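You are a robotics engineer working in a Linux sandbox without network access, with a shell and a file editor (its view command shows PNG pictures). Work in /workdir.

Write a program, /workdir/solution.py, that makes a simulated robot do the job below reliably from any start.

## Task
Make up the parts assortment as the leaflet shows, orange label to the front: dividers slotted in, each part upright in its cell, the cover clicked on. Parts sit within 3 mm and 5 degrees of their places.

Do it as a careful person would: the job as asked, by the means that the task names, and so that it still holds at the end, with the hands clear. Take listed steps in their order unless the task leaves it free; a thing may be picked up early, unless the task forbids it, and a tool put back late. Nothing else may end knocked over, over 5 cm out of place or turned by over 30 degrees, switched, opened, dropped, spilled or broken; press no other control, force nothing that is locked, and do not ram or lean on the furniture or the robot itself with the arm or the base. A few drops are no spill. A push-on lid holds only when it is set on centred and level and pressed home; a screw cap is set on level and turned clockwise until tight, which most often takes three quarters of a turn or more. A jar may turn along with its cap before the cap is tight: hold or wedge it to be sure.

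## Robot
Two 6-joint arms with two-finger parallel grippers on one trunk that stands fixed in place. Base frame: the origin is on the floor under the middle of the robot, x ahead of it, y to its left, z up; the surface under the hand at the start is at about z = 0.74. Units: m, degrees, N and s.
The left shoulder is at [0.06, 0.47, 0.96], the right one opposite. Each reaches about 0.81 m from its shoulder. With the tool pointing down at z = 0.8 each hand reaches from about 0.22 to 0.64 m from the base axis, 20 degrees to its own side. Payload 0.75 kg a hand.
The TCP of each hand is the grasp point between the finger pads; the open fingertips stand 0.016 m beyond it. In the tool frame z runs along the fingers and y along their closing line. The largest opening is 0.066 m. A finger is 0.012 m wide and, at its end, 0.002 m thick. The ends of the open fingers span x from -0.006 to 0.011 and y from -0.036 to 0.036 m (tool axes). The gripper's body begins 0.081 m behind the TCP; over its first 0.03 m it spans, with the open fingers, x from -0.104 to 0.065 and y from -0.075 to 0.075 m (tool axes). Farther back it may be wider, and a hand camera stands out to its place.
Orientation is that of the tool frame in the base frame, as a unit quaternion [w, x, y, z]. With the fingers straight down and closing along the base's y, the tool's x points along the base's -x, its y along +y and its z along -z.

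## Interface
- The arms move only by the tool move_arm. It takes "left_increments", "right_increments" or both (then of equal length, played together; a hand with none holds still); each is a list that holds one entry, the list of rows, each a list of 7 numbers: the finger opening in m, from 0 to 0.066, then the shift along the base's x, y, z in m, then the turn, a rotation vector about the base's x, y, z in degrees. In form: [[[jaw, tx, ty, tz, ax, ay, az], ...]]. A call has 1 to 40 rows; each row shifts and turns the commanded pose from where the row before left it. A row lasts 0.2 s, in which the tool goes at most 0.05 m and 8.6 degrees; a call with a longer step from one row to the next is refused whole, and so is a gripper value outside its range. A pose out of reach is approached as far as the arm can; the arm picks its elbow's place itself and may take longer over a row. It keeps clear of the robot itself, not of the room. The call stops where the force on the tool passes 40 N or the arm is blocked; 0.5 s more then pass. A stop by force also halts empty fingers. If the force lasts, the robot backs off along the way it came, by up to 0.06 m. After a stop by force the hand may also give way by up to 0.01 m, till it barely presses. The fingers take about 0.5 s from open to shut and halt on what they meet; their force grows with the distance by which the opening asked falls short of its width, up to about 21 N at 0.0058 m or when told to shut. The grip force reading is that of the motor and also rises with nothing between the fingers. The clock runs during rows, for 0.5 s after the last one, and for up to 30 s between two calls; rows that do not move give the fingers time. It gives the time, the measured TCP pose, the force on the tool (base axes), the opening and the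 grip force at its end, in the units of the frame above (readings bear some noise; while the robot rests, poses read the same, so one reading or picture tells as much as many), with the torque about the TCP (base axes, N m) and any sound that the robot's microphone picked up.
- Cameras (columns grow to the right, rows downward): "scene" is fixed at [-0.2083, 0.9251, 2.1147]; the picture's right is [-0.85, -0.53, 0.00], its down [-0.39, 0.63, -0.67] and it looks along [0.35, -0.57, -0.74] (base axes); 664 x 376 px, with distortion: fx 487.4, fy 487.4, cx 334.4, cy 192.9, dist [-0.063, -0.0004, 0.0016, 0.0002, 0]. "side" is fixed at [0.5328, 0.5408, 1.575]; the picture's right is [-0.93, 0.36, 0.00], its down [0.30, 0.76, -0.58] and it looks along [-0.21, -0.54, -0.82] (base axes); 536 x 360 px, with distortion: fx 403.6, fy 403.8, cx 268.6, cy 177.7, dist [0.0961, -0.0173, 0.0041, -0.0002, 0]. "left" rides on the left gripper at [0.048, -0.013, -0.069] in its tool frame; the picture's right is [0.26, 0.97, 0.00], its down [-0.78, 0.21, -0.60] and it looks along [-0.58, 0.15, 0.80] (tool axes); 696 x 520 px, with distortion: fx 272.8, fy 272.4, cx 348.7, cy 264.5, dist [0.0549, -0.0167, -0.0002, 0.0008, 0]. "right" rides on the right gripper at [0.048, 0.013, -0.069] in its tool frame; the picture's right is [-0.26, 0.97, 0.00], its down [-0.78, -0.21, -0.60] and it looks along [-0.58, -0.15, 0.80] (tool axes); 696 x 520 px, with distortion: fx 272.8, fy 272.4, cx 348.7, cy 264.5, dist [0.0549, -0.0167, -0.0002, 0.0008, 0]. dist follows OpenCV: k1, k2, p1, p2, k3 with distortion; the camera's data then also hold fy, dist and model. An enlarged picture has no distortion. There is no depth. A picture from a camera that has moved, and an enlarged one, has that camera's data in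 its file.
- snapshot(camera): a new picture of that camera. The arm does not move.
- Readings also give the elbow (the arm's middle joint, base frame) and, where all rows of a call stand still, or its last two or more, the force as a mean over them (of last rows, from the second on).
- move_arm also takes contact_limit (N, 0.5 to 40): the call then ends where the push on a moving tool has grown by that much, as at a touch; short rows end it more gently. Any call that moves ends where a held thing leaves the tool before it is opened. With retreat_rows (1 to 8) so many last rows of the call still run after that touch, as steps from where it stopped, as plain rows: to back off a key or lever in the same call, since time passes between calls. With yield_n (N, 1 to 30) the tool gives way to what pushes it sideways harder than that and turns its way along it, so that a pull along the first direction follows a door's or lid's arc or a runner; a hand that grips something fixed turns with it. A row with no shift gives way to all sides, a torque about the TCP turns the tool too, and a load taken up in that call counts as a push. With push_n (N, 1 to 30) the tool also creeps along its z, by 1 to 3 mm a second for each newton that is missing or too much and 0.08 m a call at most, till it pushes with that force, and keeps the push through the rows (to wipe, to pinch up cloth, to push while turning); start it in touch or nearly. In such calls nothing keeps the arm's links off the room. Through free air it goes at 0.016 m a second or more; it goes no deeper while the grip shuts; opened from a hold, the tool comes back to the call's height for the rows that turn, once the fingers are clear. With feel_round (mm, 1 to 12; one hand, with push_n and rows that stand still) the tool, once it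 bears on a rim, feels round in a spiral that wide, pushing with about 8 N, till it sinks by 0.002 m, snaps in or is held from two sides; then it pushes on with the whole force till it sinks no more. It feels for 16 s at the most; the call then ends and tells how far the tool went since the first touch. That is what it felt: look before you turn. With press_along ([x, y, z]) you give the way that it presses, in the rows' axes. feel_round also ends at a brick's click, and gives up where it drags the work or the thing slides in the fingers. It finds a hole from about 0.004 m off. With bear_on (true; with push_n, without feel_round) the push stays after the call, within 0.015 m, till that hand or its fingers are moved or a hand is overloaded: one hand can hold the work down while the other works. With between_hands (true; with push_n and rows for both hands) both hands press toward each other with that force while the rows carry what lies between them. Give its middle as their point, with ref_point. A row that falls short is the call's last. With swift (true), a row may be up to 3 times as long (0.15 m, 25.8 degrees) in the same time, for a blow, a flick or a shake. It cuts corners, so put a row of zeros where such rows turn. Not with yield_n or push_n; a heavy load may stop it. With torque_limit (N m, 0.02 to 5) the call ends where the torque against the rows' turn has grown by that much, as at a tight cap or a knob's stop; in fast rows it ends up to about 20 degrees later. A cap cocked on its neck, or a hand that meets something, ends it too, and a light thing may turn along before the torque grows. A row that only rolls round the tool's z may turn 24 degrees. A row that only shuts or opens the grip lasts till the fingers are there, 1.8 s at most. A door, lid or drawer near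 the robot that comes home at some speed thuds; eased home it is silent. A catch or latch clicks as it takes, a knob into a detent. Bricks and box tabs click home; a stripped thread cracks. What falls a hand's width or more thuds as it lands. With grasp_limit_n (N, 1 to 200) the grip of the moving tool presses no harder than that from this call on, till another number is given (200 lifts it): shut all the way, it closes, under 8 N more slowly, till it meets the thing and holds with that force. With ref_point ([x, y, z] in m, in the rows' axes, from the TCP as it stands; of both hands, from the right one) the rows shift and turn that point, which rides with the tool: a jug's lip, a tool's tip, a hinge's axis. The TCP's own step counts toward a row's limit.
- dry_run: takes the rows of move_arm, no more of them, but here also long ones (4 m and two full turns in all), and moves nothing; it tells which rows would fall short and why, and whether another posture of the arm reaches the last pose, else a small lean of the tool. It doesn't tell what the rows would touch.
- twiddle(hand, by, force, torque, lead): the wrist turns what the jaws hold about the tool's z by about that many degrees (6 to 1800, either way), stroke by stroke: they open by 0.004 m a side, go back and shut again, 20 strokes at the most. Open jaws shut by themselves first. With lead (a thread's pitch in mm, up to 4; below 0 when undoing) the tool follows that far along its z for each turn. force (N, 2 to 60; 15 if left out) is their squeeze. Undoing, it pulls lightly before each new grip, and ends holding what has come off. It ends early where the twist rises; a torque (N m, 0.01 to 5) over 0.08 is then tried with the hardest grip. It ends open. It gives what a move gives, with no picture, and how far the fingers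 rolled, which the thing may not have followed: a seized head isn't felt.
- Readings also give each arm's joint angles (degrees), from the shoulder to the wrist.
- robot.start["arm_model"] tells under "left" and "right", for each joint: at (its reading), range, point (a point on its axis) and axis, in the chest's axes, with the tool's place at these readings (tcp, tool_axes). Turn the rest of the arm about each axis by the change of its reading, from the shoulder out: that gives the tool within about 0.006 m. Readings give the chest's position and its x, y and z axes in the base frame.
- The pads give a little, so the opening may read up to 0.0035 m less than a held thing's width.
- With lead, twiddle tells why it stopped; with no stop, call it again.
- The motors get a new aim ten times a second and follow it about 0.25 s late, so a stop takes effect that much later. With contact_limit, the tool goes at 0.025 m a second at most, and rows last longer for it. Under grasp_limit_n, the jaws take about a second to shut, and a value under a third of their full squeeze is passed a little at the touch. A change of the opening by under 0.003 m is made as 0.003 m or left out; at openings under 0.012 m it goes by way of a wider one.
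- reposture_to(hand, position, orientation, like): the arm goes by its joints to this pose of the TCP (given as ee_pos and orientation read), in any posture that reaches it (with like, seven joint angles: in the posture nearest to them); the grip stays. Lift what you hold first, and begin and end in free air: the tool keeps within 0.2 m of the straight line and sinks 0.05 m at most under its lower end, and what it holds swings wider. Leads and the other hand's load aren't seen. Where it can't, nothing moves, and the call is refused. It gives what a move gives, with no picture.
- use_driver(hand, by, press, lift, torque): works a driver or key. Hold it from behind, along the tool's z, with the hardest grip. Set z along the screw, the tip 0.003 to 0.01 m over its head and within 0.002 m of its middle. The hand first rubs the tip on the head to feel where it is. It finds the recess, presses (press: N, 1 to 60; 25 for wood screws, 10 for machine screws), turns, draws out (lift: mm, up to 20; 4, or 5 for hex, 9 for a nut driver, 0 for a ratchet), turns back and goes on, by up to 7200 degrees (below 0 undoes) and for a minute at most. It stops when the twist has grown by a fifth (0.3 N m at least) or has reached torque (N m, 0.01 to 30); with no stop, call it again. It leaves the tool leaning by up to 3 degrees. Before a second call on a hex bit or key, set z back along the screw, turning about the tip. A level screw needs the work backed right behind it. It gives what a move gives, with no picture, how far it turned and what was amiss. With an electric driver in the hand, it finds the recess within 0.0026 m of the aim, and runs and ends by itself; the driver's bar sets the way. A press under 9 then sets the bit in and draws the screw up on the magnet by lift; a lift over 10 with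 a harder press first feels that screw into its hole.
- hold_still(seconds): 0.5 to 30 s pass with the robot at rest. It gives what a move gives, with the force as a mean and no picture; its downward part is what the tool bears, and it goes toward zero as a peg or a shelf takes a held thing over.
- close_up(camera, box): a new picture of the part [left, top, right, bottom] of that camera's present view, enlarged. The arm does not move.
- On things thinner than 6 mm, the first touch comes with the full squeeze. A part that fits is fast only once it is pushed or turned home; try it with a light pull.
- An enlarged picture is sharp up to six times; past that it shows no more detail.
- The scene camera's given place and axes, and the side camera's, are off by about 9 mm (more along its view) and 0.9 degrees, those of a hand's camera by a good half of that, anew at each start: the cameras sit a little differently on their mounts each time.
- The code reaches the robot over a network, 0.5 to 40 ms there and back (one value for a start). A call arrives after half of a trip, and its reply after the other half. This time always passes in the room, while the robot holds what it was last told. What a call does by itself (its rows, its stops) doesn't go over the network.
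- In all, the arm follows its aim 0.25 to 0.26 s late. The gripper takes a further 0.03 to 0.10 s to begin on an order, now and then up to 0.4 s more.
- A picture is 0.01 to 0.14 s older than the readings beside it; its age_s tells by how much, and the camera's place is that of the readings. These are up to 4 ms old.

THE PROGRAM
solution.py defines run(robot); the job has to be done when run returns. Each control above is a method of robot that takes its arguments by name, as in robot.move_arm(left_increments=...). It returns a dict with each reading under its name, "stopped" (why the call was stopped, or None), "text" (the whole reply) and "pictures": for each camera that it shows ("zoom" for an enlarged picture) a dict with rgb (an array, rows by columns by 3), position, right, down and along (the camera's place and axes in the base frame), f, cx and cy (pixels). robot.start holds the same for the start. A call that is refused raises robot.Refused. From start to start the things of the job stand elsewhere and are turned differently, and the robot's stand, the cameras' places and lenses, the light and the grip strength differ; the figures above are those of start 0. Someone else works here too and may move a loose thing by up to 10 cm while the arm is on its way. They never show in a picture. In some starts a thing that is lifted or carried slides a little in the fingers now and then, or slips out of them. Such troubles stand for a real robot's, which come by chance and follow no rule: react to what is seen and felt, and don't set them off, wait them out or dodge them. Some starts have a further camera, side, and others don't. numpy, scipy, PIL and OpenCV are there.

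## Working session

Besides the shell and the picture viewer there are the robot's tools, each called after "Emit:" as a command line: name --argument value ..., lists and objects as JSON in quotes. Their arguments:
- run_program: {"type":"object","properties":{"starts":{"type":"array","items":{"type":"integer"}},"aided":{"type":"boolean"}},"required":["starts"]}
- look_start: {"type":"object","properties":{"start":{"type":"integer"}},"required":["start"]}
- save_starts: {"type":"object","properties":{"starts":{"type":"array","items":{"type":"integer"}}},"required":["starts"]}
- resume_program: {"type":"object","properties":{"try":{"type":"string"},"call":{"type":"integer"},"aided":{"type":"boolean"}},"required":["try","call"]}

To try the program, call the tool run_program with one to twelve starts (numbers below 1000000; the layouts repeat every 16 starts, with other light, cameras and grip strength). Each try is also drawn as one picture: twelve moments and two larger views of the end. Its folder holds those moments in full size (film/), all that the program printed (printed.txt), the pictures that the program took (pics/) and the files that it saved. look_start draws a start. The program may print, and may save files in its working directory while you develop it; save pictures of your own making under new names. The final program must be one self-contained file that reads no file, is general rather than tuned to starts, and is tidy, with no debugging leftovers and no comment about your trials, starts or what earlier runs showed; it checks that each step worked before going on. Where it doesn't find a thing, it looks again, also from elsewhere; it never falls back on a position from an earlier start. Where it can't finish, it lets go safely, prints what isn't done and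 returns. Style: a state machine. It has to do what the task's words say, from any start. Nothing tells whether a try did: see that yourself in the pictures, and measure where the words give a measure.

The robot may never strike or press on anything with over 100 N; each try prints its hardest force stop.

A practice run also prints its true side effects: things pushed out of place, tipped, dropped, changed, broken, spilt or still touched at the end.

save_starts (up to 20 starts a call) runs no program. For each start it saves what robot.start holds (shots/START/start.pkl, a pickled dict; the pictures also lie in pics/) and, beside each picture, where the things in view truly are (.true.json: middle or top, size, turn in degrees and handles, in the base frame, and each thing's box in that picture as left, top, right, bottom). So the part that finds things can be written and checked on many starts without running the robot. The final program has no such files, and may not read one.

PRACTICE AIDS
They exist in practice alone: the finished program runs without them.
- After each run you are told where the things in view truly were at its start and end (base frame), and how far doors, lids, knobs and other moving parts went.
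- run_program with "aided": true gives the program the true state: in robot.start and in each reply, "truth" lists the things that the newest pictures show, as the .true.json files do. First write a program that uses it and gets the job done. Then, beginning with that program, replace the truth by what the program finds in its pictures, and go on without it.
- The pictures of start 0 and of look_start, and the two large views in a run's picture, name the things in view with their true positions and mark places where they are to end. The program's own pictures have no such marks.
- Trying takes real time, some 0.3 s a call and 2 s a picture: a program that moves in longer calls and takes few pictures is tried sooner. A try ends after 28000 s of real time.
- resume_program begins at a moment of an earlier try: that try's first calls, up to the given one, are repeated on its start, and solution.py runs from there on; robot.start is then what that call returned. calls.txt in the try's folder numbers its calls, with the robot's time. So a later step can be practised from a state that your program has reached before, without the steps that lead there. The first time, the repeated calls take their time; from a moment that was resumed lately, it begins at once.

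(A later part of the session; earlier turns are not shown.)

View /workdir/my/m.png

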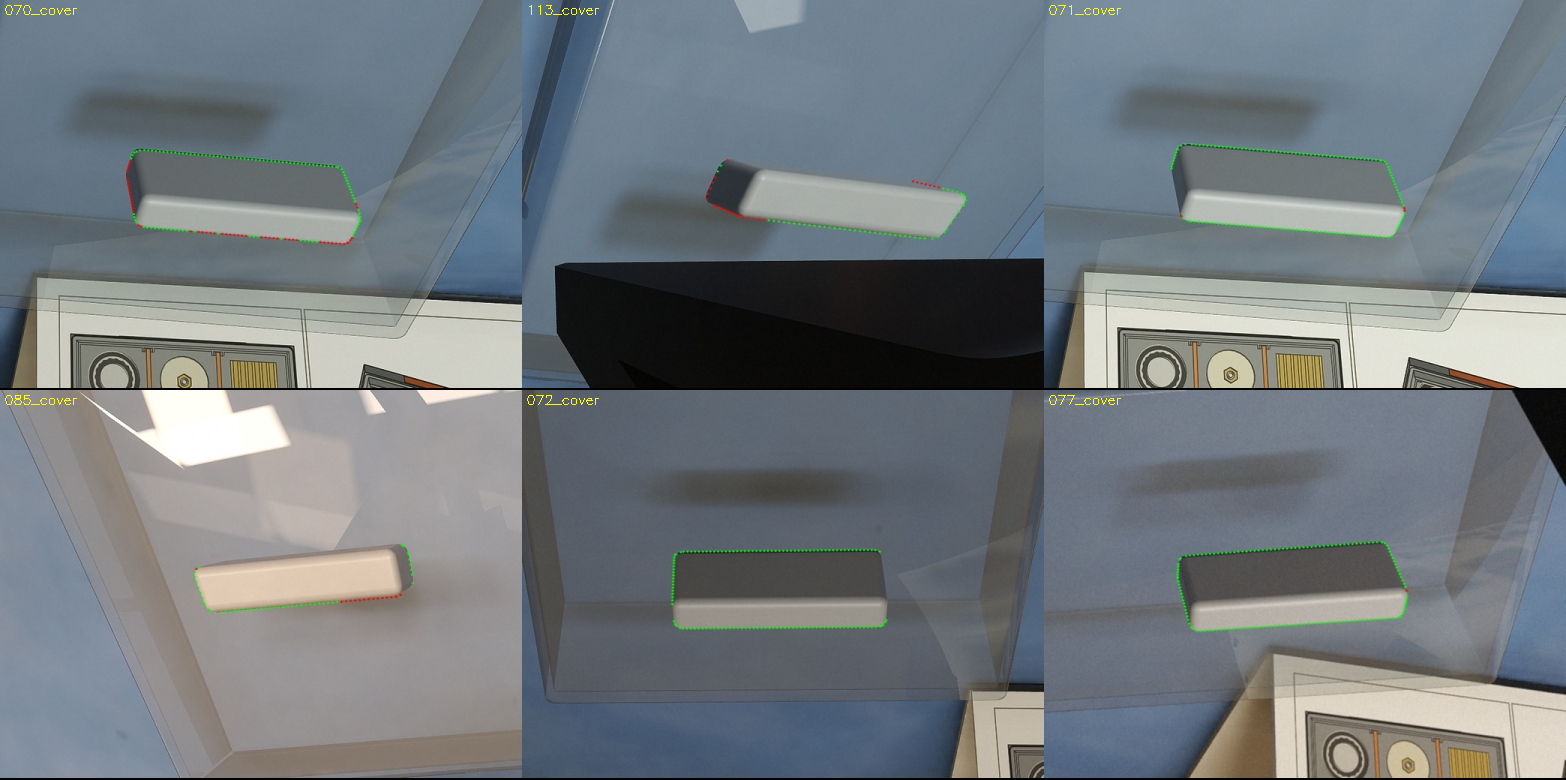

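```bash
cd /workdir; ls; wc src/*.py; cat sol_hook.py; cat build.sh
```

```text
__pycache__
brief.sh
build.sh
dbg
dev.py
dev2.py
e.py
ex1.py
ex2.py
hook.py
lg.sh
log.txt
main.py
main_old.py
md.py
md2.py
mont.py
my
pics
runs
shots
sol_hook.py
solution.py
src
start0
sub.py
t1.py
t10.py
t11.py
t12.py
t13.py
t14.py
t15.py
t16.py
t17.py
t18.py
t19.py
t2.py
t20.py
t21.py
t22.py
t23.py
t24.py
t3.py
t4.py
t5.py
t6.py
t7.py
t8.py
t9.py
tab.py
tr.sh
vt.py
  239  1212  9943 src/10_geometry.py
  148  1289  8623 src/20_models.py
  225  1538 13103 src/30_vision.py
   64   456  3713 src/35_search.py
  109   621  5476 src/40_arm.py
  200  1167 10214 src/50_hand.py
  190  1328 11232 src/60_bench.py
  135   917  7598 src/70_eyes.py
  374  1908 18209 src/80_job.py
 1684 10436 88111 total
import sys; sys.path.insert(0,'/workdir')
from hook import run
#!/bin/sh
cd /workdir; cat src/*.py > main.py
```

```bash
cd /workdir; cat src/10_geometry.py src/20_models.py
```

```text
"""Makes up the parts assortment: case, dividers, nine parts, cover.

Every thing is modelled as a few coloured convex solids. The hand cameras measure poses by fitting the
edges of these models, which also corrects the arms' own readings. A state machine works through the
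leaflet's steps and looks at the result of each one before it goes on.
Units are metres and degrees; the solids are written in millimetres.
"""
import collections
import functools
import itertools

import cv2
import numpy as np
from scipy import ndimage
from scipy.linalg import block_diag
from scipy.spatial import ConvexHull, cKDTree
from scipy.spatial.transform import Rotation

TABLE_Z = 0.74
UP = np.array([0.0, 0.0, 1.0])


# ---------------------------------------------------------------------------------------------- poses

def pose(position=(0, 0, 0), rotation=None):
    T = np.eye(4)
    T[:3, 3] = position
    if rotation is not None:
        T[:3, :3] = rotation
    return T


def turn(axis, degrees):
    """Rotation matrix about the axis 0, 1 or 2."""
    c, s = np.cos(np.radians(degrees)), np.sin(np.radians(degrees))
    i, j = (axis + 1) % 3, (axis + 2) % 3
    R = np.eye(3)
    R[i, i], R[i, j], R[j, i], R[j, j] = c, -s, s, c
    return R


def tool_axes(yaw, pitch):
    """Fingers down, leaning by pitch so that they point towards the direction yaw."""
    return turn(2, yaw) @ turn(1, 180 - pitch)


def inverse(T):
    return pose(-T[:3, :3].T @ T[:3, 3], T[:3, :3].T)


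def apply(T, points):
    return np.asarray(points) @ T[:3, :3].T + T[:3, 3]


def rotation_vector(R):
    return Rotation.from_matrix(R).as_rotvec(degrees=True)


def rotation_matrix(vector):
    return Rotation.from_rotvec(vector, degrees=True).as_matrix()


def wrap(angle, period=360.0):
    return (angle + period / 2) % period - period / 2


def yaw_of(T):
    return np.degrees(np.arctan2(T[1, 0] - T[0, 1], T[0, 0] + T[1, 1]))


def tilt_of(T):
    return np.degrees(np.arccos(np.clip(T[2, 2], -1, 1)))


def standing(x, y, yaw=0.0, z=TABLE_Z):
    return pose((x, y, z), turn(2, yaw))


def shifted(T, offset):
    return pose(offset) @ T


def lifted(T, height):
    return shifted(T, height * UP)


def moved(T, twist):
    """T shifted by twist[:3] and turned about its own origin by twist[3:] (radians), in outer axes."""
    return pose(T[:3, 3] + twist[:3], rotation_matrix(np.degrees(twist[3:])) @ T[:3, :3])


def twist_between(A, B):
    return np.r_[B[:3, 3] - A[:3, 3], np.radians(rotation_vector(B[:3, :3] @ A[:3, :3].T))]


def blend(A, B, share):
    return moved(A, share * twist_between(A, B))


def spread(shift=0.0, tilt=0.0, slide=0.0, spin=0.0):
    """Covariance of a twist: shift (m) and tilt (degrees) on all axes, more slide and spin on the table."""
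    flat, about_z = np.hypot(shift, slide), np.hypot(tilt, spin)
    return np.diag(np.r_[flat, flat, shift, np.radians([tilt, tilt, about_z])] ** 2)


def spread_in(T, shifts, turns):
    """Covariance of a twist with these deviations along and about the axes of T."""
    axes = block_diag(T[:3, :3], T[:3, :3])
    return axes @ np.diag(np.r_[shifts, np.radians(turns)] ** 2) @ axes.T


def distance(A, B):
    """How far two poses are apart, seen from above."""
    return np.linalg.norm(A[:2, 3] - B[:2, 3])


def near(across, upward, lever=0.0):
    """A test of whether a twist is small; its turn about z counts as a shift at the end of the lever."""
    return lambda miss: np.linalg.norm(miss[:2]) + lever * abs(miss[5]) < across and abs(miss[2]) < upward


def unit(v):
    return v / np.maximum(np.linalg.norm(v, axis=-1, keepdims=True), 1e-12)


# --------------------------------------------------------------------------------------------- solids

def block(x0, x1, y0, y1, z0, z1):
    return np.array(list(itertools.product((x0, x1), (y0, y1), (z0, z1))), float)


def prism(outline, half_thickness):
    """An outline in x and z, drawn out along y."""
    return np.array([(x, y, z) for x, z in outline for y in (-half_thickness, half_thickness)], float)


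def lathe(*profile, sides=24, at=(0, 0)):
    """A convex solid of revolution through the (radius, height) pairs."""
    a = np.arange(sides) * 2 * np.pi / sides
    return np.array([(at[0] + r * np.cos(t), at[1] + r * np.sin(t), z) for r, z in profile for t in a])


def disc(radius, z0, z1, **options):
    return lathe((radius, z0), (radius, z1), **options)


def capped(radius, z0, z1, rounding):
    """A cylinder whose upper edge is rounded."""
    arc = np.radians([0, 30, 60, 90])
    return lathe((radius, z0), *zip(radius - rounding * (1 - np.cos(arc)), z1 - rounding * (1 - np.sin(arc))))


def bar(x, y, z0, z1, rounding):
    """A block of half sizes x and y whose upright and upper edges are rounded."""
    corner = capped(rounding, z0, z1, rounding)[::2]
    corner = corner[(corner[:, :2] > -1e-9).all(axis=1)] + (x - rounding, y - rounding, 0)
    return np.unique(np.concatenate([corner * (i, j, 1) for i in (-1, 1) for j in (-1, 1)]).round(6), axis=0)


class Shape:
    """Coloured convex solids, with their faces and edges. Any face of a shiny shape may be the brighter one."""

    def __init__(self, solids, shiny=False):
        points, planes, edges, faces, self.first, self.solid = [], [], [], [], [], []
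        for number, (corners, _) in enumerate(solids):
            hull = ConvexHull(corners)
            same = np.abs(hull.equations[:, None] - hull.equations).max(axis=2) < 1e-5
            kept, face = np.unique(same.argmax(axis=1), return_inverse=True)
            for i, triangle in enumerate(hull.simplices):
                for k, j in enumerate(hull.neighbors[i]):
                    if i < j and face[i] != face[j]:
                        edges.append(np.delete(triangle, k) + len(points))
                        faces.append((face[i] + len(planes), face[j] + len(planes)))
            self.first.append(len(planes))
            self.solid += [number] * len(kept)
            planes += list(hull.equations[kept])
            points += list(corners)
        self.points = np.array(points) / 1000
        self.normals, self.offsets = np.array(planes)[:, :3], np.array(planes)[:, 3] / 1000
        self.edges, self.faces, self.solid = np.array(edges), np.array(faces), np.array(self.solid)
        self.crease = np.sum(self.normals[self.faces[:, 0]] * self.normals[self.faces[:, 1]], axis=1) < 0.8
        self.colours = np.array([colour for _, colour in solids], float)
        self.shiny = shiny
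        self.low, self.high = self.points.min(axis=0), self.points.max(axis=0)
        self.middle = (self.low + self.high) / 2
        self.radius = np.linalg.norm(self.points - self.middle, axis=1).max()

    def cast(self, origin, rays):
        """Distance to the first face that each unit ray meets (inf for none), and that face."""
        depth, face = np.full(len(rays), np.inf), np.zeros(len(rays), int)
        towards = self.middle - origin
        near = np.flatnonzero(towards @ towards - (rays @ towards) ** 2 < self.radius ** 2)
        if len(near):
            slope = (rays[near] @ self.normals.T).astype(np.float32)
            slope[slope == 0] = 1e-9
            t = -(self.normals @ origin + self.offsets).astype(np.float32) / slope
            entries = np.where(slope < 0, t, -np.inf)
            enter = np.maximum.reduceat(entries, self.first, axis=1)
            leave = np.minimum.reduceat(np.where(slope > 0, t, np.inf), self.first, axis=1)
            enter[(enter > leave) | (enter < 0)] = np.inf
            depth[near] = enter.min(axis=1)
            face[near] = np.where(self.solid == enter.argmin(axis=1)[:, None], entries, -np.inf).argmax(axis=1)
        return depth, face

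    def from_above(self, rotation, step, margin=0.0):
        """A grid round the turned shape's middle: its uppermost points (NaN beside the shape) and their colours."""
        middle = rotation @ self.middle
        reach = np.abs(self.points @ rotation.T - middle).max(axis=0) + margin
        axes = [step * np.arange(-int(r / step), int(r / step) + 1) for r in reach[:2]]
        grid, eye = middle + np.stack(np.meshgrid(*axes, 0, indexing="ij"), axis=-1)[:, :, 0], middle + 10 * UP
        rays = unit(grid - eye).reshape(-1, 3)
        depth, face = self.cast(eye @ rotation, rays @ rotation)
        points = eye + np.where(np.isfinite(depth), depth, np.nan)[:, None] * rays
        return points.reshape(grid.shape), self.colours[self.solid[face]].reshape(grid.shape)

    def cloud(self):
        """Points on the edges and upper faces, for collision tests."""
        start, end = self.points[self.edges].transpose(1, 0, 2)
        counts = (np.linalg.norm(end - start, axis=1) / 0.003).astype(int) + 2
        top = self.from_above(np.eye(3), 0.005)[0]
        points = np.concatenate([np.linspace(*line) for line in zip(start, end, counts)] + [top[np.isfinite(top[..., 0])]])
        return points[np.unique(np.rint(points / 0.003), axis=0, return_index=True)[1]]

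    def clearance(self, points):
        """A lower bound of each point's distance from the solids, below zero inside."""
        return np.maximum.reduceat(points @ self.normals.T + self.offsets, self.first, axis=1).min(axis=1)

    def edge_points(self, eye, spacing):
        """Points and directions along the creases and outlines that face the eye, and which are on creases."""
        front = (self.normals @ eye + self.offsets > 0)[self.faces]
        shown = np.flatnonzero((front[:, 0] != front[:, 1]) | (self.crease & front[:, 0]))
        start, end = self.points[self.edges[shown]].transpose(1, 0, 2)
        lengths = np.linalg.norm(end - start, axis=1)
        ends = np.cumsum(lengths)
        marks = np.arange(spacing / 2, ends[-1], spacing)
        which = np.searchsorted(ends, marks)
        along = unit(end - start)[which]
        return end[which] - (ends[which] - marks)[:, None] * along, along, self.crease[shown[which]]


# --------------------------------------------------------------------------------------------- things

TABLE_BLUE, MIRROR = (100, 130, 170), (170, 225, 300)
GREY, WHITE, STEEL, DARK, BLACK = (190, 192, 192), (225, 230, 235), (205, 210, 215), (60, 60, 58), (38, 38, 40)
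ORANGE, WOOD = (220, 120, 50), (195, 170, 118)
FLOOR, LEDGE, RIM = 0.004, 0.014, 0.024
PAD, PITCHES = np.array([0.002, 0.0, 0.008]), (0, 7, 14, 21, 28, 35, 42, 49, 56)
INNER, WALL, OUTER, SLOT = (81.0, 75.0), (83.6, 77.6), (88.4, 82.4), (27.5, 25.5)


def case_solids():
    """The long axis is x, and the label is on the side that faces -y."""
    solids = [block(-INNER[0], INNER[0], -INNER[1], INNER[1], 2.5, 4)]
    rib = [(1.8, 4), (1.8, 21), (3.3, 24), (5, 24), (5, 4)]
    for quarter in range(4):
        a, b = quarter % 2, 1 - quarter % 2
        pieces = [block(-OUTER[a], OUTER[a], WALL[b], OUTER[b], 2.5, 14), block(-WALL[a], WALL[a], INNER[b], WALL[b], 2.5, 24)]
        for slot, side in itertools.product((-SLOT[a], SLOT[a]), (-1, 1)):
            pieces.append(prism([(slot + side * x, z) for x, z in rib], 1.5) + (0, INNER[b] - 1.5, 0))
        solids += [piece @ turn(2, 90 * quarter).T for piece in pieces]
    return [(solid, GREY) for solid in solids]


def divider_solids(white):
    """White dividers are notched from above, orange ones from below."""
    end, a, b = INNER[not white] - 0.5, SLOT[not white] - 1.9, SLOT[not white] + 1.9
    mouth, neck, back = (20, 18, 0) if white else (0, 2, 20)
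    middle = [(side * x, z) for side in (-1, 1) for x, z in ((a, back), (a, neck), (a - 1.3, mouth))]
    bridge = [(a, back), (b, back), (b, 10), (a, 10)]
    wing = [(b, back), (b, neck), (b + 1.3, mouth), (end - 2, 20), (end, 18), (end, 2), (end - 2, 0)]
    outlines = [middle] + [[(side * x, z) for x, z in outline] for outline in (bridge, wing) for side in (-1, 1)]
    return [(prism(outline, 1.6), WHITE if white else ORANGE) for outline in outlines]


def capacitor_solids(body, seal, height):
    terminals = [(disc(2.8, height + z0, height + z1, sides=10, at=(x, 0)), colour)
                 for x in (-7, 7) for z0, z1, colour in ((0, 3.2, (110, 110, 100)), (3.2, 3.7, STEEL))]
    return body + [(disc(seal, height - 1, height + 0.2), DARK)] + terminals


def heat_sink_solids():
    fins = [(block(x - 0.93, x + 0.93, -18, 18, z0, z1), colour) for x in np.linspace(-17.1, 17.1, 7)
            for z0, z1, colour in ((4.6, 34.8, (126, 88, 34)), (34.8, 35, (205, 170, 48)))]
    return [(block(-18, 18, -18, 18, 0, 4.6), (120, 85, 25))] + fins


def finger_solids(opening):
    """Both fingers in the tool frame."""
    tip, root = block(-2.7, 7.2, 0.2, 1.9, 16.3, 16.3), block(-27.2, 22.7, 6.6, 28.8, -55, -55)
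    finger, knuckle = np.concatenate([tip[::2], root[::2]]), block(0, 26, 5, 27.5, -61, -43.5)
    return [((solid + (0, 500 * opening, 0)) * (1, side, 1), (5, 5, 5)) for solid in (finger, knuckle) for side in (1, -1)]


@functools.lru_cache(maxsize=64)
def gripper_shape(opening):
    """The fingers, the camera and the gripper's body in the tool frame."""
    housing = [block(-32, 26, -75, 75, -81, -55), block(36, 65, -26, 26, -81, -57), block(-110, 65, -75, 75, -160, -81)]
    return Shape(finger_solids(opening) + [(solid, BLACK) for solid in housing])


def placed_solids(solids, T):
    return [(corners @ T[:3, :3].T + 1000 * T[:3, 3], colour) for corners, colour in solids]


class Thing:
    """A thing of the job: how it looks, how it is gripped, where it belongs and what is known of it.

    `period` is the turn that leaves it looking the same (0: any). Each of the `holds` is a point for the pads,
    the direction of the tool, the width there and how askew that is. `seat` is its pose in the case. `T` is its
    pose as last seen, and `base` is the case or the stand if it rests on one of them.
    """

    def __init__(self, name, kind, solids, period, holds=(), seat=None, unseen=(), shiny=False):
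        self.name, self.kind, self.solids, self.period, self.seat = name, kind, solids, period, seat
        self.shape = Shape(solids, shiny)
        self.body = Shape(solids + list(unseen)) if unseen else self.shape
        self.turns = np.array([standing(0, 0, yaw, 0) for yaw in range(0, 360, period or 15)])
        grips = [(pose(np.divide(point, 1000), tool_axes(yaw + flip, pitch)) @ pose(-PAD), width / 1000,
                  (pitch / 30) ** 2 + abs(skew) / 3) for point, yaw, width, skew in holds for flip in (0, 180) for pitch in PITCHES]
        self.grips, self.widths, self.costs = map(np.array, zip(*grips)) if grips else ((), (), ())
        self.T, self.base, self.found, self.seated, self.tries = standing(0, 0), None, False, False, 0
        self.viewpoint = None  # the hand that checked it in its place, and that hand's pose in the thing's frame

    @property
    def middle(self):
        return apply(self.T, self.shape.middle)


def part(name, column, row, height, widths, solids, period=0, shiny=False):
    """Columns count from the left and rows from the back, with the label at the front."""
    seat = standing((column - 1) * SLOT[0] / 500, (1 - row) * SLOT[1] / 500, z=FLOOR)
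    if np.isscalar(widths):
        holds = [((0, 0, height), yaw, widths, 0) for yaw in range(0, 180, 15)]
    else:
        holds = [((0, 0, height), yaw + skew, width + abs(skew) / 3, skew) for yaw, width in widths.items() for skew in range(-24, 25, 12)]
    return Thing(name, "part", solids, period, holds, seat, shiny=shiny)


def divider(white, side):
    seat = standing(0, side * SLOT[1] / 1000, 0, FLOOR) if white else standing(side * SLOT[0] / 1000, 0, 90, FLOOR)
    return Thing("white divider" if white else "orange divider", "divider", divider_solids(white), 180, [((0, 0, 18), 0, 3, 0)], seat)


def empty_case():
    holds = [((x, side * (INNER[1] + 1.3), 22.5), 0, 2.5, 0) for x in (-55, 0, 55) for side in (-1, 1)]
    holds += [((side * (INNER[0] + 1.3), y, 22.5), 90, 2.5, 0) for y in (-51, 0, 51) for side in (-1, 1)]
    return Thing("case", "case", case_solids(), 180, holds)


def leaflet():
    """The things that go into the case, in the leaflet's order."""
    dividers = [divider(white, side) for white in (True, False) for side in (1, -1)]
    parts = [
        part("yellow transformer", 2, 0, 31, {0: 36, 90: 41}, period=180, solids=[
            (bar(13.9, 18, 1.8, 36.6, 2), (250, 225, 70)), (block(-20.5, 20.5, -7.9, 7.9, 0, 35.7), (80, 100, 130)),
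            (block(-20.5, 20.5, -7.9, 7.9, 35.7, 36), (127, 128, 130))]),
        part("red spool", 1, 0, 30, 38, [
            (disc(19, 0, 3.1), BLACK), (disc(17.2, 3.1, 32.9), (235, 42, 42)), (disc(19, 32.9, 36), (218, 55, 50)),
            (disc(5, 35, 36.2, sides=16), DARK)]),
        part("silver capacitor", 0, 0, 33, 35, period=180, solids=capacitor_solids(
            [(disc(17.5, 0, 42.4), MIRROR), (capped(17.5, 42.3, 43.9, 1.5), STEEL)], 14.7, 43.9)),
        part("pink capacitor", 2, 1, 29, 33, period=180, solids=capacitor_solids(
            [(capped(16.6, 0, 38.3, 1.5), (235, 105, 165))], 13.5, 38.3)),
        part("copper choke", 1, 1, 26, 34, [
            (disc(17.5, 0, 4.5), DARK), (disc(16.85, 4.5, 33.4), (134, 76, 44)), (disc(16.85, 33.4, 33.7), (200, 110, 42)),
            (disc(9.9, 33.7, 36.3), (102, 102, 102))]),
        part("green lamp", 0, 1, 28, 34, [
            (disc(16.1, 0, 19.8), BLACK), (disc(17.25, 19.8, 23.8), MIRROR), (disc(17.25, 23.8, 24.1), STEEL),
            (capped(16.1, 24.1, 42.3, 5.7), (40, 198, 75))]),
        part("gold heat sink", 0, 2, 30.5, {0: 36, 90: 36}, heat_sink_solids(), period=180, shiny=True),
        part("cream rheostat", 1, 2, 24, 38, [
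            (capped(19.15, 0, 30, 1.6), (235, 224, 186)), (disc(5.3, 30, 35.8), (205, 170, 60)),
            (disc(2.9, 35.8, 45.6, sides=12), (190, 190, 190))]),
        part("black knob", 2, 2, 26, 31, [
            (lathe((20.1, 0), (20.1, 1.7), (19.1, 3), (15.7, 6)), BLACK), (capped(15.7, 1.7, 33.8, 1), BLACK),
            (disc(11.2, 33, 34.1), (172, 168, 160))])]
    cover = Thing("cover", "cover", [(bar(35, 7.05, 49, 71, 3), (165, 172, 178))], 180, [((0, 0, 62), 0, 14, 0)],
                  standing(0, 0, z=LEDGE), unseen=[(block(-87.5, 87.5, -81.5, 81.5, 0, 49), TABLE_BLUE)])
    return dividers + parts + [cover]


GROOVES = [standing(0, y, z=0.004) for y in (-0.0495, -0.0165, 0.0165, 0.0495)]
STAND = [(block(-45.1, 45.1, -62.1, 62.1, 0, 11), WOOD)]
LABEL = Shape([(block(-48, 48, -OUTER[1] - 0.2, -OUTER[1], 3.5, 13), ORANGE)])
CASE = Shape(case_solids())
DECK = Shape([(block(-200, 168, -600, 600, 770, 836), DARK)])  # the plate on which the arms stand
```

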